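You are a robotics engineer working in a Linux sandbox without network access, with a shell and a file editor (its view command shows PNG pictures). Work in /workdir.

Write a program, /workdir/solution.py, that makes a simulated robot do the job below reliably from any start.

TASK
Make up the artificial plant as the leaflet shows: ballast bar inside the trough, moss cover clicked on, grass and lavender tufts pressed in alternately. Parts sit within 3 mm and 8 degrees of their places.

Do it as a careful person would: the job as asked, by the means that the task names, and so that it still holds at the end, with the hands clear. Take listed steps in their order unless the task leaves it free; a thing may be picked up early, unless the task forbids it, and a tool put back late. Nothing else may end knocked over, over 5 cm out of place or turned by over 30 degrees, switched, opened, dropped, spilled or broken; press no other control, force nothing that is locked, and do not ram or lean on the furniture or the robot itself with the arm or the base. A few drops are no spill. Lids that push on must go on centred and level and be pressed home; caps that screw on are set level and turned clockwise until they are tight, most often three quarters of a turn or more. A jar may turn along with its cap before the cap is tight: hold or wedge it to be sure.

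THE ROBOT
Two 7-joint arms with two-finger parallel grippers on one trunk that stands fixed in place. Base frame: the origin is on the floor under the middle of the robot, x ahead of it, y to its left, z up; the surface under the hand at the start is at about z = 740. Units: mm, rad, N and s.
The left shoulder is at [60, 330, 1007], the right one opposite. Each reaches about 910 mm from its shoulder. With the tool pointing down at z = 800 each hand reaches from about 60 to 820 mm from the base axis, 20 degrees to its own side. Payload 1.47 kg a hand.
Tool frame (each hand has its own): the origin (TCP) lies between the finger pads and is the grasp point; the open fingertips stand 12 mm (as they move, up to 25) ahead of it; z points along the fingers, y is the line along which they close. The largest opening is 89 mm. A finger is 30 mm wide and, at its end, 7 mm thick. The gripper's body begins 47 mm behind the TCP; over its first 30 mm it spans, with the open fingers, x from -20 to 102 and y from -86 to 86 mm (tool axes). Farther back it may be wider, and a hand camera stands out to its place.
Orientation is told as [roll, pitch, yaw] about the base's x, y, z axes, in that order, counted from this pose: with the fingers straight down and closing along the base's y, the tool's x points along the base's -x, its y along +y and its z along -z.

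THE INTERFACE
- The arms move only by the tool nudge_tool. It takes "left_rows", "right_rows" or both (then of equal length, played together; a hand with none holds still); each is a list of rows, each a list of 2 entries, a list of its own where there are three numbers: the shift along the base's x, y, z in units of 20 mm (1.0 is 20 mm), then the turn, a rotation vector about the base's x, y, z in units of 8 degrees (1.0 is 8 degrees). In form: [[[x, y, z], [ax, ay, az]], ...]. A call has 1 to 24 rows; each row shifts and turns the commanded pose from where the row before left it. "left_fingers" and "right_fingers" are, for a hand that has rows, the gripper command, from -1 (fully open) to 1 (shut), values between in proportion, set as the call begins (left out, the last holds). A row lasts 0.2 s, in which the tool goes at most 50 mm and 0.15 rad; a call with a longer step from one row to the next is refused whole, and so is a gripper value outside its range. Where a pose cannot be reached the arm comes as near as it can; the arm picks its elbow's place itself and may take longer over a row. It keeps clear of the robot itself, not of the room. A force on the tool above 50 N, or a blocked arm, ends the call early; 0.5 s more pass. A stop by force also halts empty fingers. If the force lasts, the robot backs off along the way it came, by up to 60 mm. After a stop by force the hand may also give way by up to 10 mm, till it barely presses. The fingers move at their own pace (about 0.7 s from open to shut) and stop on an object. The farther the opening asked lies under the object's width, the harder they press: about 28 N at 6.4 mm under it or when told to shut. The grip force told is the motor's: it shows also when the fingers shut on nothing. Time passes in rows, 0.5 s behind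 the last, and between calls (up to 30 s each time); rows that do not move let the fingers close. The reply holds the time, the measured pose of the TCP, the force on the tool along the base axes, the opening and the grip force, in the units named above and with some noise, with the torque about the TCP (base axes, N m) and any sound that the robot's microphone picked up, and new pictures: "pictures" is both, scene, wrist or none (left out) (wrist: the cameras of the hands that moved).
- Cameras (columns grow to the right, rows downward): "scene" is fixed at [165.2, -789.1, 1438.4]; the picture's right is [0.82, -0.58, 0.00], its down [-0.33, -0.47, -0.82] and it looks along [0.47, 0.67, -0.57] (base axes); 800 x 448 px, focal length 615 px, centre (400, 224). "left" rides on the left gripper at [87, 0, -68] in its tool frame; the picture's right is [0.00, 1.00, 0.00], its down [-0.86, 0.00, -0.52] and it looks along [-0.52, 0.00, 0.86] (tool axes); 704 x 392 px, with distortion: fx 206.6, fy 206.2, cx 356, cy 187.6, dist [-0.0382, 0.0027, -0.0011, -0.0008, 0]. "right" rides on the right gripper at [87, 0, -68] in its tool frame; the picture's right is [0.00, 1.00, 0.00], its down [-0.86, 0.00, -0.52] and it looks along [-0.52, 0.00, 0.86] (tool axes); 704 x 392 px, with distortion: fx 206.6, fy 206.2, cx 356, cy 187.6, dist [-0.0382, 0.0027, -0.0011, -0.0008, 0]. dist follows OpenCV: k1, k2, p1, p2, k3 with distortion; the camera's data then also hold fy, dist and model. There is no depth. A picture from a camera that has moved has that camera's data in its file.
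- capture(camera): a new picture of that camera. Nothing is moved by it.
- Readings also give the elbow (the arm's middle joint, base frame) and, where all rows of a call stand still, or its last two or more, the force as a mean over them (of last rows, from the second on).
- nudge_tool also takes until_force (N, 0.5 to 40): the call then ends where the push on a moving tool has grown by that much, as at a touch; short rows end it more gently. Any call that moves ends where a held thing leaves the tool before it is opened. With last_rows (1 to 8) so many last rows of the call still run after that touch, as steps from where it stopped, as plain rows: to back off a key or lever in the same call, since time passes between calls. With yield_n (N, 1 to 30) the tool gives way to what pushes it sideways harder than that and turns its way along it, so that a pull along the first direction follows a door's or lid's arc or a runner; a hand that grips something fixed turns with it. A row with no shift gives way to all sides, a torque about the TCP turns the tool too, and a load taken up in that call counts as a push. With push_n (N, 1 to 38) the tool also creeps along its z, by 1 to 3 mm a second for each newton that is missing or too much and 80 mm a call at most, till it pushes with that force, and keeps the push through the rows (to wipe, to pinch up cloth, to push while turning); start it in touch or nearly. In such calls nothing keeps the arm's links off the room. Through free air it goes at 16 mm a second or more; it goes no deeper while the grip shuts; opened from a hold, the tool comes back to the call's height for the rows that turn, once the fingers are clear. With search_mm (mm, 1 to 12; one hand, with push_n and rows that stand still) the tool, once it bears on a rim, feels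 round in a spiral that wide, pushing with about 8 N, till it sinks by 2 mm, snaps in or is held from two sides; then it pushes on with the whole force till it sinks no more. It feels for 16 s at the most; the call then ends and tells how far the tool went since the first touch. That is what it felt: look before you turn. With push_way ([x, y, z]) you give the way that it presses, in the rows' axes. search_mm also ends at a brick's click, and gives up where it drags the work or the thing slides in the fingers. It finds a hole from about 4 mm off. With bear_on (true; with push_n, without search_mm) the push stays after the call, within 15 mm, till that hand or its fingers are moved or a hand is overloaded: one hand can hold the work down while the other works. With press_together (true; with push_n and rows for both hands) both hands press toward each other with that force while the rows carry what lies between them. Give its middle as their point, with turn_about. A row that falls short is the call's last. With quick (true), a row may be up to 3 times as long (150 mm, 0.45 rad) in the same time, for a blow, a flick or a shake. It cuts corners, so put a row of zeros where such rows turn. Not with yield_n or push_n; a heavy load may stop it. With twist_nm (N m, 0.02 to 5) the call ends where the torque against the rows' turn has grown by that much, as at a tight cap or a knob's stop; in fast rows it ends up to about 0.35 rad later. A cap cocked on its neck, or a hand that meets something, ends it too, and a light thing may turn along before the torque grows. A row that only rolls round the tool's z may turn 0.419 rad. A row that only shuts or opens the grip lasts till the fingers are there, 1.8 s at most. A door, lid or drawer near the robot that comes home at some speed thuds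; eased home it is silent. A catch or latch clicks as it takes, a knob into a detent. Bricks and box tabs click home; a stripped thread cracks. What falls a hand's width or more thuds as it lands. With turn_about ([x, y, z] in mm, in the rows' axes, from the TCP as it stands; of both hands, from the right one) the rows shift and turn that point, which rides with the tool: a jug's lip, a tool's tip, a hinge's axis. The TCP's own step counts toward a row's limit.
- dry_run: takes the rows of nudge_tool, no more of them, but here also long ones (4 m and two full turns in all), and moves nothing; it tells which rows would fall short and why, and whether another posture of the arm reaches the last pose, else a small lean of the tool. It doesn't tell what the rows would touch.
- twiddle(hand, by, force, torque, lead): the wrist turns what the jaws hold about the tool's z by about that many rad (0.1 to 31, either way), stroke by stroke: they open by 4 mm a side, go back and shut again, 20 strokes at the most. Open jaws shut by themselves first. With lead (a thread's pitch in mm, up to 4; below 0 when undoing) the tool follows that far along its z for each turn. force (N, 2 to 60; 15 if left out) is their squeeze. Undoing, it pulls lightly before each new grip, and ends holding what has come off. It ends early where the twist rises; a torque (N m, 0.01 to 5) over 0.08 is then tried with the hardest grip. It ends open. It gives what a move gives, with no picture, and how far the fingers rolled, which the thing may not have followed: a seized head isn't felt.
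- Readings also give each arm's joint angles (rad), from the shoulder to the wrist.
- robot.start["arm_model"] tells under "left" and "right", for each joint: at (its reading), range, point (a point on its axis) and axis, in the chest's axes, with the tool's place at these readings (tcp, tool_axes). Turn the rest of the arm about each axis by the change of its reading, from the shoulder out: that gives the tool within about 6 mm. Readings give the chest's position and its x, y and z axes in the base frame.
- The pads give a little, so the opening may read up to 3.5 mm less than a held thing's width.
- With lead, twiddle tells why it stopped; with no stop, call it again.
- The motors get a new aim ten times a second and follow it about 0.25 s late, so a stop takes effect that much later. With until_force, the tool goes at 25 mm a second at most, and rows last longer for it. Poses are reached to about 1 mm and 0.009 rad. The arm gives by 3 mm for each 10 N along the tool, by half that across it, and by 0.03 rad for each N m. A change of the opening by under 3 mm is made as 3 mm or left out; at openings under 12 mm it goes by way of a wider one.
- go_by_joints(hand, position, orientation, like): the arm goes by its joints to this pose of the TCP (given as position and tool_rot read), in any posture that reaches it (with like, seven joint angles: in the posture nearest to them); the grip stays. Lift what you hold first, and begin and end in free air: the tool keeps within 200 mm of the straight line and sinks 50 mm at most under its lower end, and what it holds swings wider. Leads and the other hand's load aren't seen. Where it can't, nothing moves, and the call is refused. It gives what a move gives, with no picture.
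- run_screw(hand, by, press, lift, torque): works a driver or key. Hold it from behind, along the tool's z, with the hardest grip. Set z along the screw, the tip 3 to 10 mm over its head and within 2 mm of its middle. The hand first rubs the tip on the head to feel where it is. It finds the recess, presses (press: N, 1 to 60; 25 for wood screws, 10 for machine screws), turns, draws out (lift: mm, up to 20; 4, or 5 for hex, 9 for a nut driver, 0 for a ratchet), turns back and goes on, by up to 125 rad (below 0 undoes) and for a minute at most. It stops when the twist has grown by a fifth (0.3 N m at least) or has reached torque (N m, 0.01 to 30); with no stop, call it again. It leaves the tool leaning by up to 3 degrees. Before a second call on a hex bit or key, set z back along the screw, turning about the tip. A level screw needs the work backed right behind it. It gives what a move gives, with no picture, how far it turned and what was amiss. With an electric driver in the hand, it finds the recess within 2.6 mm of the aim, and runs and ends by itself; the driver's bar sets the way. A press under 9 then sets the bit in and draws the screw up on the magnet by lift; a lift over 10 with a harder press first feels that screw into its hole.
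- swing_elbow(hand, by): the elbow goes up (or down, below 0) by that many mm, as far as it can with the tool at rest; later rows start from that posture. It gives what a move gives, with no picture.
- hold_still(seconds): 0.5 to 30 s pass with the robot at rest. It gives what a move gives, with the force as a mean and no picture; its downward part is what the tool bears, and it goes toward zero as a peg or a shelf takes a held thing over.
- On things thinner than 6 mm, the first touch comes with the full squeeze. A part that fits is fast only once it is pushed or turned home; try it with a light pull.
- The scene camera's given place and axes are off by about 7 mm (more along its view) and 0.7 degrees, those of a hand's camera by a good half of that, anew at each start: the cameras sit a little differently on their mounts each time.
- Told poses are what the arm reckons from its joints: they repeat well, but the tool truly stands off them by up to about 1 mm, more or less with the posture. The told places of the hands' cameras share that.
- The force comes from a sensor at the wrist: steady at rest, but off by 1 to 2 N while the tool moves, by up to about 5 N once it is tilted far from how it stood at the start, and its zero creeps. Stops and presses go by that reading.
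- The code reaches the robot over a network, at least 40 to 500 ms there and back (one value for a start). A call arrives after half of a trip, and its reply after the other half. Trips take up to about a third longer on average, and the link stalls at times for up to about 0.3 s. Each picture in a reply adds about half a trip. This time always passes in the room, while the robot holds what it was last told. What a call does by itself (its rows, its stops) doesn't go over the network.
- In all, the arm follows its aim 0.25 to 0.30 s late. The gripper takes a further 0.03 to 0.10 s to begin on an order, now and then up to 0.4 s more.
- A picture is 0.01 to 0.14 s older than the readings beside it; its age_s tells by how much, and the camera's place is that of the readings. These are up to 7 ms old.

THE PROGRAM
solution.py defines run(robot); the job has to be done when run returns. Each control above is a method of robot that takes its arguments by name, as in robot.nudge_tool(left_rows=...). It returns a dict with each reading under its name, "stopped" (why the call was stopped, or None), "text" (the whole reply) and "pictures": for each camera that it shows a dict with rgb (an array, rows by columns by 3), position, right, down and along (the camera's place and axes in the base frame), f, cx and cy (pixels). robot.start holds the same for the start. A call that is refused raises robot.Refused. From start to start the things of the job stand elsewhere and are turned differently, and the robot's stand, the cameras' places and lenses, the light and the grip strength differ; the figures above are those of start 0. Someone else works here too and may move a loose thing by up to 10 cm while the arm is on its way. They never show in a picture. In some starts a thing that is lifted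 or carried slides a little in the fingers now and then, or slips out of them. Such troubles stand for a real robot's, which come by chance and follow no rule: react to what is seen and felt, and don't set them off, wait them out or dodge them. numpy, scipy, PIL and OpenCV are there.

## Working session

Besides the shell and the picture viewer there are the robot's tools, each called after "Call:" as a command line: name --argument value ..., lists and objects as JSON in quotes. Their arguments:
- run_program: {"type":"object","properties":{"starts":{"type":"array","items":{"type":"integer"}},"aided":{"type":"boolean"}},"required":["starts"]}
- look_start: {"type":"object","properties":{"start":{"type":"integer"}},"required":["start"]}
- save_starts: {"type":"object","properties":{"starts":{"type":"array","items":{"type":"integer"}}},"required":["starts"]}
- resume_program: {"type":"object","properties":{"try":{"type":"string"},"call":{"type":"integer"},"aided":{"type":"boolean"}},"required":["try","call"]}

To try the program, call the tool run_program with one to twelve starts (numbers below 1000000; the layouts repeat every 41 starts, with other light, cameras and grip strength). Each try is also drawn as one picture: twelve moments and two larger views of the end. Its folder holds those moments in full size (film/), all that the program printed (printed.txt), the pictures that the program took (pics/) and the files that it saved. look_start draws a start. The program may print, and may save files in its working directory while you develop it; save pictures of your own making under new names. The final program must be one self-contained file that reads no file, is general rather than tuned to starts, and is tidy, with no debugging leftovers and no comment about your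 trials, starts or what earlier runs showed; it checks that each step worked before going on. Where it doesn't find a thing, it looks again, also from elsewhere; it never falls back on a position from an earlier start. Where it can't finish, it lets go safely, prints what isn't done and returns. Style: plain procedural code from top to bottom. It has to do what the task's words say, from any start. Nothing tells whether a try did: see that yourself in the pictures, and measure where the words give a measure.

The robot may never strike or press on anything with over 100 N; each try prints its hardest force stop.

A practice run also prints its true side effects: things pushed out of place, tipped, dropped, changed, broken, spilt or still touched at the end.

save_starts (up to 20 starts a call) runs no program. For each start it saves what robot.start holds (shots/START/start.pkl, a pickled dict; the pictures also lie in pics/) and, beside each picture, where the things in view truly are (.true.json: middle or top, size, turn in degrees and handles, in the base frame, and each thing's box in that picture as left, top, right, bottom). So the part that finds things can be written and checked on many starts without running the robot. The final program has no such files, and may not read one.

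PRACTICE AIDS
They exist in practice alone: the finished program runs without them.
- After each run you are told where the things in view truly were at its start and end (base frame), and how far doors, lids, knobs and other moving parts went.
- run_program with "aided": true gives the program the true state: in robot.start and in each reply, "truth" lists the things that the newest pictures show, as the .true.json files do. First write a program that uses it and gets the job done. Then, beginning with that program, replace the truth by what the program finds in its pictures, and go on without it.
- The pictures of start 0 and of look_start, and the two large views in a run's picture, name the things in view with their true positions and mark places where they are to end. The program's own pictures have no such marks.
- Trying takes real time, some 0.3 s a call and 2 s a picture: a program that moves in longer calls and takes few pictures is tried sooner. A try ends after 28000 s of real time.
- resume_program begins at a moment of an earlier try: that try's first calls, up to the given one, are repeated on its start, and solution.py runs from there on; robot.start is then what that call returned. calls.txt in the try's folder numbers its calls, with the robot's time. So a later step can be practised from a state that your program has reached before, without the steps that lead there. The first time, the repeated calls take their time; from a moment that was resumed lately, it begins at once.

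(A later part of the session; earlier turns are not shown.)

Call:
run_program --starts '[0,2,3,6,10,14,18,37]' --aided true

```text
start 0: the program ran to its end; ended at 1420 s after 811 calls; force stops 0; side effects: none; picture: runs/020_start0/film.png
truly, at the start (base frame, mm): plant trough middle [589.0, -123.0, 765.0], turned 0.0 degrees; ballast bar middle [714.0, -403.0, 754.0], turned -108.0 degrees; moss cover middle [574.0, -228.0, 748.0], turned -1.0 degrees; grass tuft middle [444.0, 322.0, 753.0], turned -173.0 degrees; lavender tuft middle [557.0, -2.0, 753.0], turned 3.0 degrees; grass tuft middle [441.0, 6.0, 753.0], turned -74.0 degrees; lavender tuft middle [672.0, 123.0, 753.0], turned 113.0 degrees; grass tuft middle [704.0, 20.0, 753.0], turned -71.0 degrees; lavender tuft middle [705.0, 271.0, 753.0], turned -50.0 degrees; grass tuft middle [385.0, 171.0, 753.0], turned 137.0 degrees; tuft rack middle [550.0, 245.0, 748.0], turned -90.0 degrees
truly, at the end (base frame, mm): plant trough middle [544.0, -281.0, 765.0], turned -30.0 degrees; moss cover middle [544.0, -281.0, 791.0], turned -30.0 degrees; grass tuft middle [443.0, -222.0, 832.0], turned 94.0 degrees; lavender tuft middle [544.0, -281.0, 832.0], turned 15.0 degrees; grass tuft middle [510.0, -261.0, 832.0], turned 80.0 degrees; lavender tuft middle [477.0, -241.0, 832.0], turned 59.0 degrees; grass tuft middle [645.0, -339.0, 832.0], turned 76.0 degrees; lavender tuft middle [611.0, -320.0, 832.0], turned 134.0 degrees; grass tuft middle [578.0, -300.0, 832.0], turned -162.0 degrees
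.1, 0.1]), array([-0.3, -0.1,  0.1,  0.2]), array([ 0.2,  0.8,  0.8, -0.1]), array([-0.9, -0.5, -0.4, -0.1])] [ 0.72 -2.96]
1197 inspect [-3.39  1.07 71.36] [ 0.7   0.91 26.55] 2 ('l', [476.0, 4.0, 935.0], 76.0, 5, array([ 1.26,  0.8 , 24.71]), 31.7, 27.8)
1206 socket 3 [0.26 0.54 0.  ] [3] 0.00
1215 feel [0. 0. 0.] [ 0.81 -0.42 -1.25] True [0.6, -0.1, 0.8]
1220 feel [ 1.72 -1.01  0.16] [ 1.69 -0.71 -1.17] True [0.2, -0.4, 0.8]
1224 feel [-0.02 -2.    0.01] [-0.87 -2.2   0.61] True [0.4, -0.3, 0.7]
1230 feel [-1.73 -0.99 -0.15] [-2.04 -1.11  8.73] True [0.4, -0.1, 1.0]
1233 press 17 ['heard: snap'] [ 541.9 -276.2  860.3] [-5.9, -0.2, 16.7]
1238 STEP plant (5,) 0
1238 chosen <l [710.8 314.8 751.8] h-150 s11 q0.49> left True 1.50 5.51 34
1250 examine <l [710.6 314.7 753.1] h-154 s11 q1.62>
1265 grasp left lavender 13.90 [-0.42  1.01  1.38]
1282 offered [475.1  41.4 847. ] -9.89 -12.44 <l [476.3  12.2 862.3] h-89 s68 q1.03> ('l', [476.0, 13.0, 860.0], 71.0, 27, array([ -0.45,   0.09, 104.33]), 88.8, 0.1)
1290 received 67.00 31.70 [-1.5, -1.0, 1.0]
1313 peg fit [array([ 0.6,  0.4,  0.7, -0. ]), array([-0.2,  0.1,  0.1, -2.2]), array([ 0.7,  0.9,  0.8, 17.5]), array([-0.6, -0.3, -0.6,  0. ])] [ 0.59 -1.43]
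1313 inspect [-4.76  0.24 71.23] [-0.87  1.   26.4 ] 2 ('l', [477.0, 3.0, 935.0], -167.0, 4, array([-0.66,  1.26, 24.3 ]), 31.7, 27.9)
1323 socket 5 [0.3 0.4 0. ] [5] 0.00
1333 feel [0. 0. 0.] [1.18 0.5  2.38] True [0.7, -0.6, 1.0]
1337 feel [ 1.72 -1.01  0.13] [ 0.75 -0.57  1.32] True [0.7, -0.7, 0.8]
1342 feel [-0.01 -2.   -0.04] [-0.19 -2.2   0.91] True [0.7, -0.7, 0.8]
1347 feel [-1.73 -0.99 -0.17] [-1.58 -1.17  1.2 ] True [0.7, -0.8, 0.9]
1352 feel [-1.72  1.01 -0.13] [-1.93  1.    1.21] True [0.6, -0.6, 0.8]
1357 feel [0.01 2.   0.04] [-1.66  2.94  3.68] True [0.3, -0.7, 0.1]
1362 feel [1.73 0.99 0.17] [2.08 0.65 1.35] True [0.7, -0.7, 0.8]
1367 feel [ 3.27 -1.93  0.25] [ 3.41 -1.56  1.43] True [0.6, -0.8, 0.8]
1372 feel [ 1.52 -3.48  0.07] [ 1.2  -3.94  1.09] True [0.9, -1.0, 1.3]
1377 feel [-0.81 -3.71 -0.13] [-0.9  -2.95  1.13] True [0.4, -0.5, 0.7]
1382 feel [-2.83 -2.52 -0.29] [-2.16 -3.36  0.81] True [0.7, -0.8, 0.9]
1387 feel [-3.77 -0.37 -0.33] [-3.99  0.04  0.81] True [0.6, -0.7, 1.0]
1392 feel [-3.27  1.93 -0.25] [-2.16  2.53  2.91] True [1.0, -1.5, 0.8]
1398 feel [-1.52  3.48 -0.07] [-2.67  2.77 11.11] True [0.5, -0.8, 1.4]
1401 press 17 ['heard: snap'] [ 610.3 -319.4  857.6] [-5.5, -0.7, 16.1]
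1406 STEP free_hands () 0
The plant is made up.

start 2: the program ran to its end; ended at 1662 s after 1006 calls; force stops 0; side effects: none; picture: runs/020_start2/film.png
truly, at the start (base frame, mm): plant trough middle [605.0, -49.0, 765.0], turned 172.0 degrees; ballast bar middle [676.0, -420.0, 754.0], turned 147.0 degrees; moss cover middle [533.0, -193.0, 748.0], turned 162.0 degrees; grass tuft middle [683.0, 116.0, 753.0], turned 9.0 degrees; lavender tuft middle [341.0, 88.0, 753.0], turned -165.0 degrees; grass tuft middle [581.0, 314.0, 760.0], turned -149.0 degrees; lavender tuft middle [424.0, 272.0, 753.0], turned -72.0 degrees; grass tuft middle [508.0, 376.0, 753.0], turned 77.0 degrees; lavender tuft middle [710.0, 222.0, 753.0], turned -172.0 degrees; grass tuft middle [668.0, 43.0, 753.0], turned 53.0 degrees; tuft rack middle [550.0, 195.0, 748.0], turned -90.0 degrees
truly, at the end (base frame, mm): plant trough middle [544.0, -198.0, 765.0], turned 120.0 degrees; moss cover middle [544.0, -198.0, 791.0], turned 120.0 degrees; grass tuft middle [563.0, -232.0, 832.0], turned 176.0 degrees; lavender tuft middle [544.0, -198.0, 832.0], turned 17.0 degrees; grass tuft middle [484.0, -97.0, 832.0], turned 71.0 degrees; lavender tuft middle [583.0, -266.0, 832.0], turned 76.0 degrees; grass tuft middle [524.0, -165.0, 832.0], turned -47.0 degrees; lavender tuft middle [504.0, -131.0, 832.0], turned -126.0 degrees; grass tuft middle [603.0, -299.0, 832.0], turned 39.0 degrees; tuft rack middle [550.0, 195.0, 748.0], turned -90.0 degrees
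 1. , -0.1]), array([-0.1, -0.3,  0.1,  0.2]), array([0.4, 0.8, 0.6, 0.2]), array([-0.8, -0.8, -0.5, -1.1])] [-0.17 -0.66]
1475 inspect [-7.76 -0.29 78.66] [-5.4   0.55 33.73] 1 ('l', [440.0, -44.0, 925.0], 125.0, 4, array([-4.69, -1.04, 32.82]), 32.3, 27.2)
Setback: the tuft does not sit well in the right hand.
1511 box <rack [549.1 193.5 757. ] h90.3> 1.00
1511 box <planter [ 544.7 -200.3  799.5] h120.2> 0.61
1511 survey <leaflet [840.6 -84.  871.7] h90.0> <rack [549.1 193.5 757. ] h90.3> <planter [ 543.7 -199.9  799.5] h120.3> <g [ 602.6 -300.9  832. ] h0 s90 q0.00> <g [ 563.3 -233.6  832. ] h0 s90 q0.00> <g [ 524.  -166.2  832. ] h0 s90 q0.00> <g [484.7 -98.8 832. ] h0 s90 q0.00> <l [ 583.  -267.2  832. ] h0 s90 q0.00> <l [ 543.7 -199.9  832. ] h0 s90 q0.00>
1519 put down right <l [ 340.  -219.2  777.7] h90 s55 q1.23> 13.74
1543 box <rack [550.9 194.  757. ] h90.4> 1.00
1543 box <planter [ 545.9 -200.7  799.5] h120.5> 0.64
1543 survey <leaflet [844.6 -92.  871.7] h90.0> <rack [550.9 194.  757. ] h90.4> <planter [ 544.3 -200.7  799.5] h120.7> <l [ 343.4 -231.3  752. ] h93 s11 q0.47> <g [ 604.  -301.3  832. ] h0 s90 q0.00> <g [ 564.2 -234.2  832. ] h0 s90 q0.00> <g [ 524.4 -167.2  832. ] h0 s90 q0.00> <g [ 484.6 -100.1  832. ] h0 s90 q0.00> <l [ 584.1 -267.8  832. ] h0 s90 q0.00> <l [ 544.3 -200.7  832. ] h0 s90 q0.00>
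1543 STEP plant (5,) 3
1543 chosen <l [ 343.4 -231.3  752. ] h93 s11 q0.47> left True 1.50 5.55 34
1552 examine <l [ 341.2 -229.3  753. ] h92 s11 q1.69>
1565 grasp left lavender 13.90 [-1.74 -1.09 -0.35]
1583 offered [443.5  -2.  844.2] -10.07 -12.04 <l [443.3 -32.2 858.8] h-90 s67 q1.19> ('l', [444.0, -30.0, 859.0], -158.0, 25, array([ -1.59,  -0.15, 103.98]), 88.7, 0.0)
1590 received 67.00 32.30 [-0.4, -0.4, -0.7]
1611 peg fit [array([ 1.2,  0.7,  0.5, -0. ]), array([-0.3, -0.1,  0. , -0.1]), array([0.5, 0.6, 1.1, 0.5]), array([-0.3, -0.9, -0.5, -0.2])] [ 0.19 -0.99]
1611 inspect [-5.48  0.93 68.58] [-4.12  1.7  23.61] 2 ('l', [441.0, -42.0, 938.0], -36.0, 2, array([-2.72, -0.68, 23.49]), 32.3, 27.0)
1619 socket 5 [-0.18  0.48  0.  ] [5] 0.00
1628 feel [0. 0. 0.] [ 0.97 -0.05 -0.17] True [-1.1, 0.0, -0.4]
1632 feel [ 1.02 -1.72  0.  ] [ 1.67 -1.6   0.23] True [-1.0, 0.0, -0.2]
1636 feel [-0.98 -1.74 -0.06] [-0.94 -1.58  0.84] True [-1.0, 0.5, -0.9]
1642 feel [-2.   -0.02 -0.06] [-1.88 -0.14 10.25] True [-1.6, 0.3, 0.5]
1645 press 17 ['heard: snap'] [ 506.9 -133.9  856.1] [-7.7, -2.2, 17.8]
1650 STEP free_hands () 0
The plant is made up.

start 3: the program ran to its end; ended at 905 s after 554 calls; force stops 0; side effects: none; picture: runs/020_start3/film.png
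truly, at the start (base frame, mm): plant trough middle [619.0, 26.0, 765.0], turned -91.0 degrees; ballast bar middle [717.0, -388.0, 754.0], turned 3.0 degrees; moss cover middle [427.0, -192.0, 748.0], turned -49.0 degrees; grass tuft middle [833.0, 227.0, 753.0], turned -27.0 degrees; lavender tuft middle [461.0, 11.0, 753.0], turned -80.0 degrees; grass tuft middle [497.0, 155.0, 753.0], turned -91.0 degrees; lavender tuft middle [726.0, 475.0, 753.0], turned 85.0 degrees; grass tuft middle [742.0, 176.0, 753.0], turned -35.0 degrees; lavender tuft middle [731.0, 364.0, 753.0], turned -9.0 degrees; grass tuft middle [528.0, 442.0, 753.0], turned -42.0 degrees; tuft rack middle [600.0, 295.0, 748.0], turned -90.0 degrees
truly, at the end (base frame, mm): plant trough middle [622.0, -219.0, 765.0], turned -90.0 degrees; moss cover middle [622.0, -219.0, 791.0], turned -90.0 degrees; grass tuft middle [622.0, -102.0, 832.0], turned -146.0 degrees; lavender tuft middle [622.0, -297.0, 832.0], turned 149.0 degrees; grass tuft middle [622.0, -336.0, 832.0], turned -23.0 degrees; lavender tuft middle [622.0, -141.0, 832.0], turned 138.0 degrees; grass tuft middle [622.0, -180.0, 832.0], turned 150.0 degrees; lavender tuft middle [622.0, -219.0, 832.0], turned 170.0 degrees; grass tuft middle [622.0, -258.0, 832.0], turned -26.0 degrees; tuft rack middle [600.0, 295.0, 748.0], turned -90.0 degrees
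5.0, 13.0, 859.0], -28.0, 25, array([ -0.89,  -0.63, 104.43]), 88.5, 0.1)
646 received 67.00 32.50 [2.5, 0.0, -0.2]
666 peg fit [array([-0. ,  0.2, -0.4, -0.1]), array([-0. , -0.2,  0.1,  0.2]), array([ 0.1,  0.1,  0.2, -1.6]), array([-0.2, -0.2,  0.3,  0.3])] [0.04 1.59]
666 inspect [-2.48 -1.67 70.81] [-1.06 -0.07 25.86] 3 ('l', [474.0, 2.0, 933.0], 89.0, 3, array([-0.75, -0.45, 27.4 ]), 32.5, 28.1)
676 socket 1 [ 0.22 -1.39  0.  ] [1] 0.01
686 feel [0. 0. 0.] [-0.7  -0.19  9.04] True [1.4, 0.2, 0.5]
688 press 17 ['heard: snap'] [ 620.8 -297.8  860. ] [-4.8, 0.1, 17.4]
693 STEP plant (3,) 0
693 chosen <l [742.  354.8 752.3] h-124 s9 q0.59> left True 1.50 2.40 34
703 examine <l [731.2 364.  753.1] h-98 s11 q1.62>
716 grasp left lavender 13.60 [-0.12  0.95  1.85]
733 offered [474.8  40.7 845.4] -10.20 -12.57 <l [473.8   9.2 861.8] h-90 s67 q1.28> ('l', [475.0, 12.0, 858.0], -8.0, 26, array([ -0.78,  -0.84, 104.21]), 88.9, 0.0)
740 received 67.00 31.80 [2.1, -0.2, -0.4]
759 peg fit [array([ 0.2, -0.1,  0. , -0. ]), array([-0. ,  0.1,  0.2,  0.6]), array([ 0.2,  0.2,  0. , -0.1]), array([-0.1, -0.1,  0.4, -0.2])] [0.35 1.93]
759 inspect [-2.81  0.74 69.67] [-1.04  0.23 24.71] 3 ('l', [472.0, 0.0, 933.0], 110.0, 3, array([-0.86, -0.39, 27.3 ]), 31.8, 28.0)
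768 socket 3 [-0.07  0.65  0.  ] [3] 0.00
776 feel [0. 0. 0.] [-0.09 -1.33 -2.06] True [-0.3, 0.1, -0.5]
780 feel [ 0.01  2.   -0.02] [0.42 1.56 0.53] True [-0.7, 0.3, -0.4]
786 feel [1.73 0.99 0.06] [0.9  1.69 8.56] True [-0.4, -0.2, 0.2]
788 press 17 ['heard: snap'] [ 622.7 -218.1  859.3] [-8.3, -2.4, 17.0]
793 STEP plant (5,) 0
793 chosen <l [727.2 475.5 752.1] h6 s11 q0.38> left True 1.50 6.90 34
806 examine <l [725.9 476.7 753. ] h6 s11 q1.57>
819 grasp left lavender 13.60 [-2.34  1.48  1.11]
837 offered [473.   40.8 847. ] -10.34 -18.60 <l [473.3  11.7 867.5] h-86 s73 q1.23> ('l', [473.0, 12.0, 862.0], -39.0, 26, array([ -0.9 ,   0.48, 104.35]), 88.9, 0.1)
844 received 67.00 31.80 [-1.4, -0.3, 0.2]
864 peg fit [array([ 0. ,  0.1, -0.1, -0. ]), array([-0.1, -0. ,  2.6,  0.1]), array([ 0.3, -0.3,  2.3,  0.1]), array([ 0.3, -0.2,  2. , -0.2])] [-0.01  1.16]
864 inspect [-5.84 -0.92 70.35] [ 2.03 -0.67 26.04] 3 ('l', [475.0, 7.0, 933.0], 79.0, 9, array([ 1.62, -0.3 , 27.5 ]), 31.8, 28.2)
876 socket 5 [ 0.09 -0.17  0.  ] [5] 0.00
885 feel [0. 0. 0.] [-0.8   0.57  9.6 ] True [0.5, 0.0, 0.2]
888 press 17 ['heard: snap'] [ 622.7 -146.9  859. ] [-6.2, -2.2, 18.1]
893 STEP free_hands () 0
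The plant is made up.

start 6: the program ran to its end; ended at 561 s after 359 calls; force stops 0; side effects: none; picture: runs/020_start6/film.png
truly, at the start (base frame, mm): plant trough middle [624.0, -184.0, 765.0], turned -156.0 degrees; ballast bar middle [711.0, -440.0, 754.0], turned -20.0 degrees; moss cover middle [671.0, -345.0, 748.0], turned -180.0 degrees; grass tuft middle [537.0, 292.0, 753.0], turned 174.0 degrees; lavender tuft middle [466.0, 102.0, 753.0], turned 48.0 degrees; grass tuft middle [437.0, -43.0, 753.0], turned -33.0 degrees; lavender tuft middle [686.0, 376.0, 753.0], turned 73.0 degrees; grass tuft middle [537.0, 226.0, 764.0], turned -37.0 degrees; lavender tuft middle [371.0, 174.0, 753.0], turned -106.0 degrees; grass tuft middle [734.0, 134.0, 753.0], turned 109.0 degrees; tuft rack middle [600.0, 195.0, 748.0], turned -90.0 degrees
truly, at the end (base frame, mm): plant trough middle [624.0, -184.0, 765.0], turned -156.0 degrees; ballast bar middle [624.0, -185.0, 758.0], turned 24.0 degrees; moss cover middle [560.0, -479.0, 748.0], turned 180.0 degrees; grass tuft middle [537.0, 292.0, 753.0], turned 174.0 degrees; lavender tuft middle [466.0, 102.0, 753.0], turned 48.0 degrees; grass tuft middle [437.0, -43.0, 753.0], turned -33.0 degrees; lavender tuft middle [686.0, 376.0, 753.0], turned 73.0 degrees; grass tuft middle [537.0, 226.0, 764.0], turned -37.0 degrees; lavender tuft middle [371.0, 174.0, 753.0], turned -106.0 degrees; grass tuft middle [734.0, 134.0, 753.0], turned 109.0 degrees; tuft rack middle [600.0, 195.0, 748.0], turned -90.0 degrees
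.48> <g [438.9 -39.1 751.8] h-118 s9 q0.39> <g [725.5 133.1 752.1] h20 s11 q0.32>
432 put down right <cover [ 560. -480.  757.] h0.0> -0.10
459 box <rack [601.8 193.8 757. ] h89.8> 0.84
459 box <trough [ 624.3 -186.   790. ] h24.4> 1.00
459 box <cover [ 560.9 -483.3  757. ] h0.3> 0.99
459 survey <leaflet [888.6 -80.  871.7] h90.0> <rack [601.8 193.8 757. ] h89.8> <trough [ 624.3 -186.   790. ] h24.4> <cover [ 560.9 -483.3  757. ] h0.3> <l [365.3 174.5 751.7] h173 s9 q0.60> <l [461.5 104.  752.2] h-42 s10 q0.58> <l [682.8 374.9 751.7] h-9 s8 q0.42> <g [528.5 227.4 751.8] h43 s11 q0.38> <g [438.2 -37.4 751.7] h-120 s10 q0.40> <g [532.8 282.8 752. ] h80 s9 q0.38> <g [724.9 131.5 751.7] h17 s8 q0.33>
459 STEP click_cover_on () 6
467 box <trough [ 625.3 -186.2  790. ] h24.1> 1.00
467 measure right <trough [ 625.3 -186.2  790. ] h24.1> 1.00 1.47 None None
470 box <cover [ 560.1 -481.8  757. ] h0.2> 1.00
470 measure right <cover [ 559.9 -481.7  757. ] h0.2> 1.00 2.02 [0, 1, 2, 3, 4, 5, 6] 0.03
480 grasp right cover 58.00 [-0.49  1.12 -0.85]
486 in hand [-0.52 -1.26 -0.13] 0.01 1.00 [2, 3, 4, 5] 0.22
486 trough aside [-0.52 -0.26  0.  ] 0.84 0.49
Setback: the trough has been moved.
486 STEP free_hands () 0
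514 box <rack [600.2 196.  757. ] h90.1> 0.99
514 box <trough [ 624.  -186.2  790. ] h24.6> 0.97
514 survey <leaflet [892.6 -80.  871.7] h90.0> <rack [600.2 196.  757. ] h90.1> <trough [ 624.  -186.2  790. ] h24.6> <g [534.2 285.4 752.3] h83 s9 q0.51> <l [370.4 176.9 751.8] h174 s11 q0.52> <l [467.1 101.9 751.8] h-43 s11 q0.44> <l [681.7 379.3 751.9] h-13 s11 q0.46> <g [440.6 -40.5 752. ] h-118 s9 q0.36> <g [725.5 134.  751.7] h20 s9 q0.32> <g [535.3 253.3 793.4] h-132 s82 q0.28>
520 stopped stopped in row 1 (right hand): the held thing left the tool; the commanded  10.00 [ 558.3 -478.   806.4]
Setback: the cover slipped out of the right hand.
548 box <rack [601.4 194.6 757. ] h89.6> 0.89
548 box <trough [ 624.8 -185.6  790. ] h24.0> 0.99
548 box <cover [ 562.  -480.9  757. ] h-0.3> 0.96
548 survey <leaflet [892.6 -80.  871.7] h90.0> <rack [601.4 194.6 757. ] h89.6> <trough [ 624.8 -185.6  790. ] h24.0> <cover [ 562.  -480.9  757. ] h-0.3> <l [366.6 174.3 751.9] h174 s10 q0.60> <l [463.6 104.2 752. ] h-42 s10 q0.51> <l [681.6 374.7 751.7] h-12 s9 q0.45> <g [533.7 285.8 752.1] h81 s9 q0.42> <g [533.2 253.6 752.3] h-79 s9 q0.47> <g [439.6 -38.9 751.7] h-119 s11 q0.39> <g [726.2 132.4 751.5] h19 s9 q0.36>
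548 STEP free_hands () 1
Not done: the cover and the tufts.

start 10: the program ran to its end; ended at 1025 s after 644 calls; force stops 0; side effects: none; picture: runs/020_start10/film.png
truly, at the start (base frame, mm): plant trough middle [609.0, -183.0, 765.0], turned -1.0 degrees; ballast bar middle [774.0, -422.0, 754.0], turned -2.0 degrees; moss cover middle [518.0, -316.0, 748.0], turned -178.0 degrees; grass tuft middle [527.0, -34.0, 753.0], turned 1.0 degrees; lavender tuft middle [426.0, 226.0, 753.0], turned 60.0 degrees; grass tuft middle [586.0, 380.0, 753.0], turned 73.0 degrees; lavender tuft middle [750.0, 184.0, 753.0], turned -18.0 degrees; grass tuft middle [702.0, -98.0, 753.0], turned 129.0 degrees; lavender tuft middle [587.0, -72.0, 753.0], turned -3.0 degrees; grass tuft middle [682.0, 21.0, 753.0], turned -179.0 degrees; tuft rack middle [600.0, 195.0, 748.0], turned -90.0 degrees
truly, at the end (base frame, mm): plant trough middle [543.0, -279.0, 765.0], turned -30.0 degrees; moss cover middle [543.0, -279.0, 791.0], turned 150.0 degrees; grass tuft middle [645.0, -338.0, 832.0], turned 104.0 degrees; lavender tuft middle [476.0, -241.0, 832.0], turned 83.0 degrees; grass tuft middle [509.0, -260.0, 832.0], turned 68.0 degrees; lavender tuft middle [543.0, -279.0, 832.0], turned 104.0 degrees; grass tuft middle [442.0, -221.0, 832.0], turned 135.0 degrees; lavender tuft middle [611.0, -318.0, 832.0], turned 74.0 degrees; grass tuft middle [577.0, -299.0, 832.0], turned 67.0 degrees
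truly, parts that move: light switch rocker turns from -7 (shut) to 7 (open) degrees: 7 at the start, 7 to 7 on the way, 7 at the end
 -1.   -0.16] [-1.95  0.31  4.74] True [-0.6, -0.9, 0.4]
789 feel [-1.72  1.   -0.15] [-2.56  1.05 12.92] True [-0.9, -0.3, 1.4]
791 press 17 ['heard: snap'] [ 608.9 -316.5  859.5] [-7.3, -1.0, 17.8]
796 STEP plant (3,) 0
796 chosen <l [750.3 181.9 752. ] h-114 s11 q0.48> left True 1.50 9.81 34
808 examine <l [750.9 183.5 752.7] h-118 s11 q1.40>
824 grasp left lavender 14.00 [-0.22  0.12 -0.1 ]
841 offered [474.3  40.3 845.6] -10.06 -14.59 <l [473.5  10.7 863.3] h-93 s69 q1.15> ('l', [474.0, 14.0, 859.0], 41.0, 26, array([ -0.19,   0.33, 103.87]), 88.8, 0.0)
847 received 67.00 31.60 [-0.3, -0.5, 1.4]
867 peg fit [array([ 0.1, -0.1,  1. ,  0.1]), array([ 0.3,  0.1, -0.1,  0.5]), array([-0. ,  0.3,  0.1, -0.6]), array([-0.4, -0.1, -0.2, -0. ])] [-0.79 -2.21]
867 inspect [-7.23  1.5  73.97] [-2.34  1.01 29.24] 3 ('l', [472.0, 1.0, 933.0], 164.0, 6, array([-2.24,  1.48, 27.2 ]), 31.6, 27.9)
875 socket 3 [-0.31  0.22  0.  ] [3, 5] 0.03
884 feel [0. 0. 0.] [-1.27  0.28  4.41] True [-0.8, -0.3, 0.4]
888 feel [ 1.72 -1.    0.2 ] [ 2.17 -1.03  1.99] True [-0.4, -0.2, 0.8]
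893 feel [-0.   -2.    0.02] [-0.76 -1.88  1.88] True [-0.7, -0.4, 1.2]
899 feel [-1.72 -1.   -0.18] [-2.39  0.51 12.24] True [-0.7, -0.8, 1.1]
901 press 17 ['heard: snap'] [ 542.9 -277.2  860.1] [-8.5, -3.2, 18.3]
906 STEP plant (5,) 0
906 chosen <l [426.2 226.6 752.1] h-31 s10 q0.53> left True 1.50 12.83 34
918 examine <l [426.  224.3 752.9] h-32 s11 q1.64>
931 grasp left lavender 14.00 [-0.57 -0.39 -0.57]
944 offered [473.6  39.9 844. ] -18.19 -21.74 <l [473.7  12.4 859.9] h-90 s68 q1.02> ('l', [473.0, 13.0, 855.0], 22.0, 26, array([  0.12,   0.11, 102.85]), 88.8, 0.0)
951 received 68.00 32.40 [-2.9, -0.6, 1.7]
971 peg fit [array([0.1, 0.1, 0.5, 0. ]), array([ 0.2, -0.1, -0.1, -0.3]), array([0.1, 0.3, 0.4, 0.5]), array([ 0.1, -0. , -0.3, -0.1])] [-0.97 -2.46]
971 inspect [-2.06  0.   74.52] [ 1.16  0.91 29.64] 3 ('l', [475.0, 4.0, 932.0], 144.0, 4, array([ 1.17,  1.45, 28.5 ]), 32.4, 28.0)
978 socket 5 [-0.31 -0.18  0.  ] [5] 0.00
987 feel [0. 0. 0.] [-0.5  -0.04  3.94] True [-0.7, -0.3, 0.7]
992 feel [ 1.73 -1.    0.1 ] [ 1.75 -1.35  1.67] True [-0.6, 0.0, 1.0]
996 feel [ 0.   -2.   -0.04] [-0.41 -2.14  1.6 ] True [-0.4, -0.1, 0.7]
1000 feel [-1.73 -1.   -0.14] [-2.49 -1.89  1.46] True [-0.3, -0.2, 0.4]
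1006 feel [-1.73  1.   -0.1 ] [-2.19  0.52 12.06] True [-0.4, -0.2, 1.3]
1008 press 17 ['heard: snap'] [ 473.7 -237.3  860.1] [-6.2, -2.5, 17.4]
1014 STEP free_hands () 0
The plant is made up.

start 14: the program ran to its end; ended at 1261 s after 812 calls; force stops 0; side effects: none; picture: runs/020_start14/film.png
truly, at the start (base frame, mm): plant trough middle [610.0, -124.0, 765.0], turned -171.0 degrees; ballast bar middle [560.0, -479.0, 754.0], turned 100.0 degrees; moss cover middle [569.0, -290.0, 748.0], turned 9.0 degrees; grass tuft middle [626.0, 279.0, 790.0], turned 90.0 degrees; lavender tuft middle [434.0, 113.0, 753.0], turned -115.0 degrees; grass tuft middle [542.0, 322.0, 753.0], turned -29.0 degrees; lavender tuft middle [541.0, 3.0, 753.0], turned -13.0 degrees; grass tuft middle [723.0, 271.0, 753.0], turned -100.0 degrees; lavender tuft middle [676.0, 357.0, 753.0], turned -66.0 degrees; grass tuft middle [745.0, 62.0, 753.0], turned -155.0 degrees
truly, at the end (base frame, mm): plant trough middle [542.0, -221.0, 765.0], turned -150.0 degrees; moss cover middle [542.0, -221.0, 791.0], turned 30.0 degrees; grass tuft middle [643.0, -162.0, 832.0], turned -155.0 degrees; lavender tuft middle [609.0, -181.0, 832.0], turned 136.0 degrees; grass tuft middle [508.0, -240.0, 832.0], turned -16.0 degrees; lavender tuft middle [474.0, -260.0, 832.0], turned 133.0 degrees; grass tuft middle [441.0, -279.0, 832.0], turned -33.0 degrees; lavender tuft middle [542.0, -221.0, 832.0], turned 135.0 degrees; grass tuft middle [576.0, -201.0, 832.0], turned 140.0 degrees; tuft rack middle [600.0, 195.0, 748.0], turned -90.0 degrees
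truly, parts that move: light switch rocker turns from -7 (shut) to 7 (open) degrees: 7 at the start, 7 to 7 on the way, 7 at the end
der 14.10 [0.23 0.1  0.19]
1012 offered [475.8  40.4 845.4] -10.06 -14.11 <l [478.1  12.3 862.5] h-90 s69 q1.16> ('l', [476.0, 13.0, 858.0], 11.0, 26, array([  0.08,  -0.43, 103.43]), 88.3, 0.0)
1019 received 67.00 31.70 [-2.5, 0.8, 1.2]
1040 peg fit [array([ 0.7,  0.5,  1.1, -0. ]), array([-0.1,  0. , -0.1,  0. ]), array([0.8, 0.6, 3.5, 0.4]), array([-0.5, -0.6, -0.6, -0.5])] [0.97 0.2 ]
1040 inspect [-3.39  0.55 70.25] [ 1.07  0.85 25.48] 2 ('l', [479.0, 6.0, 933.0], 133.0, 5, array([ 1.66,  0.08, 26.01]), 31.7, 28.2)
1049 socket 1 [ 0.23 -1.62  0.  ] [1] 0.01
1058 feel [0. 0. 0.] [-0.51 -0.6  10.82] True [0.5, -0.2, 0.3]
1061 press 17 ['heard: snap'] [ 471.7 -261.4  857.4] [-6.3, -0.7, 15.7]
1066 STEP plant (3,) 0
1066 chosen <l [650.3 370.5 752.2] h-83 s9 q0.62> left True 1.50 1.52 34
1076 examine <l [675.4 355.6 753.1] h-159 s11 q1.51>
1090 grasp left lavender 14.10 [0.6  1.44 0.27]
1106 offered [476.5  41.9 844.3] -10.31 -12.60 <l [478.3  11.3 862. ] h-87 s67 q1.22> ('l', [476.0, 15.0, 856.0], 14.0, 27, array([ -0.64,   0.69, 106.44]), 89.0, 0.1)
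1113 received 67.00 31.70 [-3.0, -0.5, 1.8]
1132 peg fit [array([0.8, 0.7, 1.7, 0. ]), array([  0.7,  -0.3,  -0.3, -19.4]), array([2. , 0.7, 0.2, 0. ]), array([-0.1, -0.6, -0.5,  2.3])] [0.73 5.07]
1132 inspect [-5.38 -0.04 75.  ] [-2.1  -0.1  30.12] 2 ('l', [477.0, 2.0, 931.0], 135.0, 4, array([-1.6 ,  0.16, 29.5 ]), 31.7, 28.0)
1141 socket 3 [0.39 0.47 0.  ] [3] 0.00
1151 feel [0. 0. 0.] [-0.9  -0.34 11.66] True [0.6, -0.2, 0.6]
1153 press 17 ['heard: snap'] [ 542.6 -221.4  861.4] [-6.8, -2.6, 17.5]
1159 STEP plant (5,) 0
1159 chosen <l [433.7 110.6 752.4] h152 s9 q0.42> left True 1.50 1.58 34
1168 examine <l [432.  112.4 753. ] h151 s11 q1.92>
1181 grasp left lavender 14.10 [1.84 2.44 1.11]
1198 offered [476.3  41.3 846. ] -9.68 -11.38 <l [478.3  10.2 865.1] h-88 s67 q1.21> ('l', [476.0, 14.0, 858.0], 15.0, 27, array([ -1.26,   1.06, 106.22]), 89.0, 0.0)
1204 received 67.00 31.70 [-2.9, -0.2, 1.5]
1224 peg fit [array([0.3, 0.4, 2.3, 0.1]), array([  8. ,  -0.1,  -0.5, -36.7]), array([ 1.5, -0. ,  2.7,  0. ]), array([ 0.5, -0.4,  0.2,  5.4])] [ 1.04 12.55]
1224 inspect [-4.89  0.89 75.85] [-2.7  -0.34 30.92] 3 ('l', [477.0, 1.0, 930.0], 136.0, 4, array([-1.29, -0.57, 31.6 ]), 31.7, 27.5)
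1232 socket 5 [0.22 0.09 0.  ] [5] 0.00
1242 feel [0. 0. 0.] [-0.79 -0.15 10.38] True [-0.2, 0.0, 0.8]
1244 press 17 ['heard: snap'] [ 611.2 -182.8  863.3] [-6.7, -2.2, 16.6]
1250 STEP free_hands () 0
The plant is made up.

start 18: the program ran to its end; ended at 3032 s after 1781 calls; force stops 0; side effects: none; picture: runs/020_start18/film.png
truly, at the start (base frame, mm): plant trough middle [681.0, 178.0, 765.0], turned -89.0 degrees; ballast bar middle [715.0, -410.0, 754.0], turned 129.0 degrees; moss cover middle [453.0, -35.0, 748.0], turned 16.0 degrees; grass tuft middle [351.0, 121.0, 753.0], turned -84.0 degrees; lavender tuft middle [576.0, 223.0, 790.0], turned 137.0 degrees; grass tuft middle [427.0, 91.0, 753.0], turned 173.0 degrees; lavender tuft middle [696.0, -132.0, 753.0], turned -14.0 degrees; grass tuft middle [362.0, 216.0, 753.0], turned 32.0 degrees; lavender tuft middle [520.0, 310.0, 762.0], turned 172.0 degrees; grass tuft middle [480.0, 207.0, 753.0], turned -5.0 degrees; tuft rack middle [550.0, 195.0, 748.0], turned -90.0 degrees
truly, at the end (base frame, mm): plant trough middle [500.0, -238.0, 765.0], turned -90.0 degrees; moss cover middle [500.0, -238.0, 791.0], turned 90.0 degrees; grass tuft middle [501.0, -355.0, 832.0], turned -13.0 degrees; lavender tuft middle [499.0, -160.0, 832.0], turned 29.0 degrees; grass tuft middle [500.0, -199.0, 832.0], turned 75.0 degrees; lavender tuft middle [500.0, -238.0, 832.0], turned 166.0 degrees; grass tuft middle [500.0, -277.0, 832.0], turned 88.0 degrees; lavender tuft middle [500.0, -316.0, 832.0], turned 166.0 degrees; grass tuft middle [499.0, -121.0, 832.0], turned -134.0 degrees; tuft rack middle [548.0, 196.0, 748.0], turned -90.0 degrees
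truly, parts that move: light switch rocker turns from -7 (shut) to 7 (open) degrees: 7 at the start, 7 to 7 on the way, 7 at the end
 STEP plant (3,) 0
2721 chosen <l [574.2 197.2 808.7] h82 s-8 q0.48> left True 1.50 0.47 34
2732 examine <l [574.5 224.8 790.4] h175 s87 q0.40>
2732 chosen <l [ 696.2 -133.1  752.2] h-100 s10 q0.55> right False 1.50 0.01 52
2743 examine <l [ 694.7 -133.   753. ] h-101 s11 q1.80>
2757 grasp right lavender 31.70 [0.37 0.81 0.36]
2774 put down right <l [400.4   0.7 753. ] h-120 s11 q1.80> 0.05
2780 chosen <l [400.4   0.7 753.3] h-120 s11 q1.00> left True 1.50 1.48 34
2792 examine <l [402.3   3.1 752.4] h-119 s11 q1.86>
2805 grasp left lavender 13.90 [-0.06  0.74 -1.28]
2821 offered [445.2   0.5 843.8] -10.20 -11.94 <l [443.  -30.  864.3] h-93 s67 q1.31> ('l', [445.0, -26.0, 860.0], -14.0, 28, array([ -0.97,  -0.01, 101.97]), 88.3, 0.2)
2828 received 67.00 31.70 [2.4, -0.9, -0.7]
2850 peg fit [array([0.2, 0.3, 0.7, 0.3]), array([-0. , -0.5,  2.2,  0.1]), array([ 0.5, -0. ,  2.2, -1.1]), array([-0.6, -0.5,  1.7,  0.2])] [-0.62  2.36]
2850 inspect [-5.7   4.24 72.42] [-2.11  0.51 27.72] 3 ('l', [442.0, -41.0, 929.0], 105.0, 5, array([-1.1 ,  2.16, 31.01]), 31.7, 28.4)
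2859 socket 3 [-0.16 -0.79  0.  ] [3] 0.01
2868 feel [0. 0. 0.] [ 0.08  1.38 -0.45] True [1.2, -1.0, 0.3]
2874 feel [-0.02  1.99 -0.17] [-0.15  2.76  7.55] True [-0.4, -0.1, 0.9]
2876 press 17 ['heard: snap'] [ 502.3 -239.   863.3] [-6.9, 0.0, 16.8]
2882 STEP plant (5,) 0
2882 chosen <l [574.5 224.8 790.4] h175 s87 q0.40> left False 1.50 10.00 52
2893 examine <l [577.3 224.6 790.1] h43 s86 q0.34>
2905 grasp left lavender 31.90 [ 0.29  2.12 -1.74]
2917 put down left <l [680.  355.8 760.9] h90 s25 q0.34> -1.87
2923 chosen <l [680.  359.2 753.3] h90 s11 q1.00> left True 1.50 1.48 34
2928 examine <l [701.  357.5 753.3] h78 s11 q1.72>
2943 grasp left lavender 14.40 [-0.53 -0.16  0.42]
2963 offered [445.3  -0.1 845.1] -10.19 -14.01 <l [443.8 -29.  857.2] h-92 s69 q1.04> ('l', [445.0, -27.0, 857.0], -154.0, 25, array([ -0.22,  -0.54, 105.62]), 88.8, 0.1)
2970 received 69.00 32.40 [2.6, 0.1, -0.4]
2992 peg fit [array([0.1, 0.1, 0.6, 0. ]), array([-0. , -0.2,  2.6, -0.3]), array([ 0.2,  0.1,  2.5, -0.1]), array([-0.2, -0.4,  1.7,  0.9])] [-0.6   1.72]
2992 inspect [-3.99  1.03 67.81] [-0.49  0.16 22.95] 3 ('l', [443.0, -38.0, 938.0], -32.0, 4, array([-0.35,  0.73, 25.2 ]), 32.4, 28.0)
3001 socket 5 [ 0.12 -1.06  0.  ] [5] 0.01
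3011 feel [0. 0. 0.] [-0.05  1.27  8.52] True [0.0, -0.3, 0.2]
3014 press 17 ['heard: snap'] [ 499.7 -161.6  857.5] [-6.1, -0.4, 17.5]
3020 STEP free_hands () 0
The plant is made up.

start 37: the program ran to its end; ended at 956 s after 582 calls; force stops 0; side effects: none; picture: runs/020_start37/film.png
truly, at the start (base frame, mm): plant trough middle [610.0, -30.0, 765.0], turned -90.0 degrees; ballast bar middle [497.0, -306.0, 754.0], turned 106.0 degrees; moss cover middle [732.0, -103.0, 748.0], turned 82.0 degrees; grass tuft middle [404.0, 223.0, 753.0], turned -115.0 degrees; lavender tuft middle [711.0, 185.0, 753.0], turned -138.0 degrees; grass tuft middle [423.0, 17.0, 753.0], turned 124.0 degrees; lavender tuft middle [523.0, -83.0, 753.0], turned -155.0 degrees; grass tuft middle [660.0, 277.0, 761.0], turned 114.0 degrees; lavender tuft middle [662.0, 334.0, 761.0], turned 123.0 degrees; grass tuft middle [702.0, 123.0, 753.0], turned 92.0 degrees; tuft rack middle [600.0, 245.0, 748.0], turned -90.0 degrees
truly, at the end (base frame, mm): plant trough middle [482.0, -321.0, 765.0], turned -60.0 degrees; moss cover middle [482.0, -321.0, 791.0], turned 120.0 degrees; grass tuft middle [501.0, -354.0, 832.0], turned -15.0 degrees; lavender tuft middle [520.0, -388.0, 832.0], turned 44.0 degrees; grass tuft middle [540.0, -422.0, 832.0], turned 13.0 degrees; lavender tuft middle [482.0, -321.0, 832.0], turned -13.0 degrees; grass tuft middle [424.0, -219.0, 832.0], turned 64.0 degrees; lavender tuft middle [443.0, -253.0, 832.0], turned 24.0 degrees; grass tuft middle [462.0, -287.0, 832.0], turned 67.0 degrees; tuft rack middle [600.0, 245.0, 748.0], turned -90.0 degrees
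, 858.0], 12.0, 27, array([  0.79,   0.55, 103.39]), 88.4, 0.2)
696 received 67.00 31.60 [0.1, -0.3, 0.0]
716 peg fit [array([-0.5, -0.1, -0.1, -0.1]), array([ 0.3, -0.2,  0.3, -0.8]), array([-0.1, -1.4,  0.5, -0. ]), array([ 3.4, -0.5,  2.1,  5.5])] [-0.7   1.62]
716 inspect [-4.69 -2.27 68.57] [ 3.96 -2.52 24.41] 2 ('l', [478.0, 6.0, 933.0], 134.0, 9, array([ 2.11,  0.08, 25.8 ]), 31.6, 26.9)
725 socket 1 [ 0.15 -0.8   0.  ] [1, 3] 0.07
735 feel [0. 0. 0.] [-0.87 -1.03  8.08] True [1.2, 0.0, 1.0]
737 press 17 ['heard: snap'] [ 514.1 -381.9  857.3] [-3.6, -0.9, 16.8]
742 STEP plant (3,) 0
742 chosen <l [522.7 -83.7 751.7] h123 s8 q0.56> left True 1.50 1.93 34
753 examine <l [523.7 -82.9 753. ] h125 s11 q1.85>
766 grasp left lavender 13.60 [ 1.99 -1.28 -0.56]
782 offered [476.7  38.6 845.5] -9.91 -10.88 <l [474.6   9.7 862.7] h-89 s66 q1.33> ('l', [476.0, 11.0, 861.0], -40.0, 26, array([ -0.73,   0.8 , 104.19]), 88.7, 0.1)
789 received 67.00 31.60 [-0.1, 0.1, 0.3]
809 peg fit [array([-0.1, -0.3, -0.3,  0. ]), array([ 3.2,  0. ,  0.1, -0. ]), array([-1.3, -0.5, -0.8,  1.8]), array([0.3, 0.2, 0.3, 0.4])] [-0.79  3.81]
809 inspect [-2.82 -1.23 67.47] [-0.03 -0.55 22.56] 3 ('l', [475.0, 0.0, 936.0], 77.0, 3, array([-0.72,  0.14, 23.3 ]), 31.6, 27.4)
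818 socket 3 [-0.15  0.15  0.  ] [3, 5] 0.05
826 feel [0. 0. 0.] [ 0.19 -1.2   3.51] True [1.3, 0.5, -0.8]
832 feel [ 0.99 -1.74  0.04] [ 0.83 -1.1   9.57] True [0.0, -0.1, 0.9]
834 press 17 ['heard: snap'] [ 481.  -319.9  856.1] [-6.0, -1.1, 16.4]
840 STEP plant (5,) 0
840 chosen <l [667.9 334.9 759.8] h47 s6 q0.40> left True 1.50 23.05 34
855 examine <l [665.8 334.8 759.6] h33 s-15 q1.44>
868 grasp left lavender 16.70 [ 0.36 -0.32  0.8 ]
886 offered [475.2  40.  875.4] 14.24 7.05 <l [475.6   7.1 900.6] h-88 s72 q1.35> ('l', [475.0, 11.0, 892.0], -5.0, 20, array([ -0.93,  -0.4 , 107.89]), 88.7, 0.0)
893 received 67.00 32.30 [0.4, 0.3, 0.6]
915 peg fit [array([-0.1, -0.2, -0.5,  0.1]), array([-3.9,  0.3,  0.3, -1.3]), array([-1.9, -0.4, -0.3, 22.4]), array([ 0. ,  0.8,  0.6, -0. ])] [-0.42  2.73]
915 inspect [-2.17 -2.42 73.98] [ 0.63 -1.17 29.09] 3 ('l', [475.0, 1.0, 928.0], 114.0, 3, array([ 0.07,  0.27, 30.5 ]), 32.3, 27.8)
923 socket 5 [-0.03 -0.32  0.  ] [5] 0.00
931 feel [0. 0. 0.] [-1.03  0.46 -1.15] True [0.1, -0.1, 0.1]
937 feel [ 0.99 -1.74  0.01] [ 0.99 -2.13  9.13] True [-0.1, 0.0, 1.0]
939 press 17 ['heard: snap'] [ 442.4 -250.9  862.9] [-5.0, -2.5, 16.8]
945 STEP free_hands () 0
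The plant is made up.
```

```bash
cd /workdir; ls; ls runs | tail -20; wc -l src/*.py dev/*.py; for s in 2 18; do echo == $s; grep -n -i -E "setback|stopped" runs/020_start${s}/printed.txt | cut -c1-220; done
```

```text
dev
pics
runs
shots
solution.py
src
start0
015_start49
015_start53
015_start54
015_start55
015_start56
015_start57
015_start59
016_start0
017_start0
018_start0
019_start0
019_start1
020_start0
020_start10
020_start14
020_start18
020_start2
020_start3
020_start37
020_start6
    82 src/a_head.py
   173 src/b_arm.py
   251 src/c_see.py
    48 src/d_rings.py
   208 src/e_tufts.py
   134 src/f_room.py
    97 src/g_survey.py
   149 src/h_grip.py
   137 src/i_parts.py
   303 src/j_plant.py
    67 src/k_run.py
    38 dev/base.py
     6 dev/build.py
    31 dev/cam.py
    41 dev/col.py
    39 dev/collect.py
     9 dev/data.py
    26 dev/debug.py
     5 dev/ed.py
    34 dev/kin.py
    10 dev/lib.py
    14 dev/mont.py
    15 dev/show.py
    16 dev/t_box.py
    19 dev/t_cal.py
    27 dev/t_insp.py
    17 dev/t_off.py
    27 dev/t_tuft.py
    33 dev/t_tuft2.py
     7 dev/truth.py
  2063 total
== 2
69:Setback: the tuft does not sit well in the right hand.
85:Setback: the tuft does not sit well in the right hand.
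168:Setback: the tuft does not sit well in the right hand.
184:Setback: the tuft does not sit well in the right hand.
200:Setback: the tuft does not sit well in the right hand.
== 18
21:106 stopped stopped in row 9 (right hand): the held thing left the tool; the commanded  0.00 [ 646.7 -337.6  850.6]
22:Setback: the bar slipped out of the right hand.
48:Setback: the trough has been moved.
65:Setback: the trough has been moved.
82:Setback: the trough has been moved.
83:397 stopped stopped in row 22 (right hand): the held thing left the tool; the commanded 30.70 [ 399.2 -480.6  999.2]
84:Setback: the cover slipped out of the right hand.
122:Setback: the tuft does not sit well in the right hand.
126:666 stopped stopped in row 21 (right hand): the held thing left the tool; the commanded 0.00 [409.2 -99.8 882.2]
127:Setback: the grass slipped out of the right hand.
156:Setback: the tuft does not sit well in the right hand.
171:1077 stopped stopped in row 5 (right hand): the held thing left the tool; the commanded  1.70 [444.2  12.7 972.4]
172:Setback: the grass slipped out of the right hand.
206:Setback: the grass does not find its seat.
218:1406 stopped stopped in row 16 (left hand): the held thing left the tool; the commanded  0.00 [ 408.2 -104.2  831.5]
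219:Setback: the grass slipped out of the left hand.
270:Setback: the planter is not where it was.
274:1883 stopped stopped in row 10 (right hand): the held thing left the tool; the commanded 0.00 [ 396.3 -300.2  938.7]
275:Setback: the grass slipped out of the right hand.
305:Setback: the grass does not find its seat.
322:Setback: the tuft does not sit well in the right hand.
323:2275 stopped stopped in row 11 (right hand): the held thing left the tool; the commanded 0.00 [ 399.6 -481.   999.3]
324:Setback: the grass slipped out of the right hand.
342:Setback: the planter is not where it was.
```

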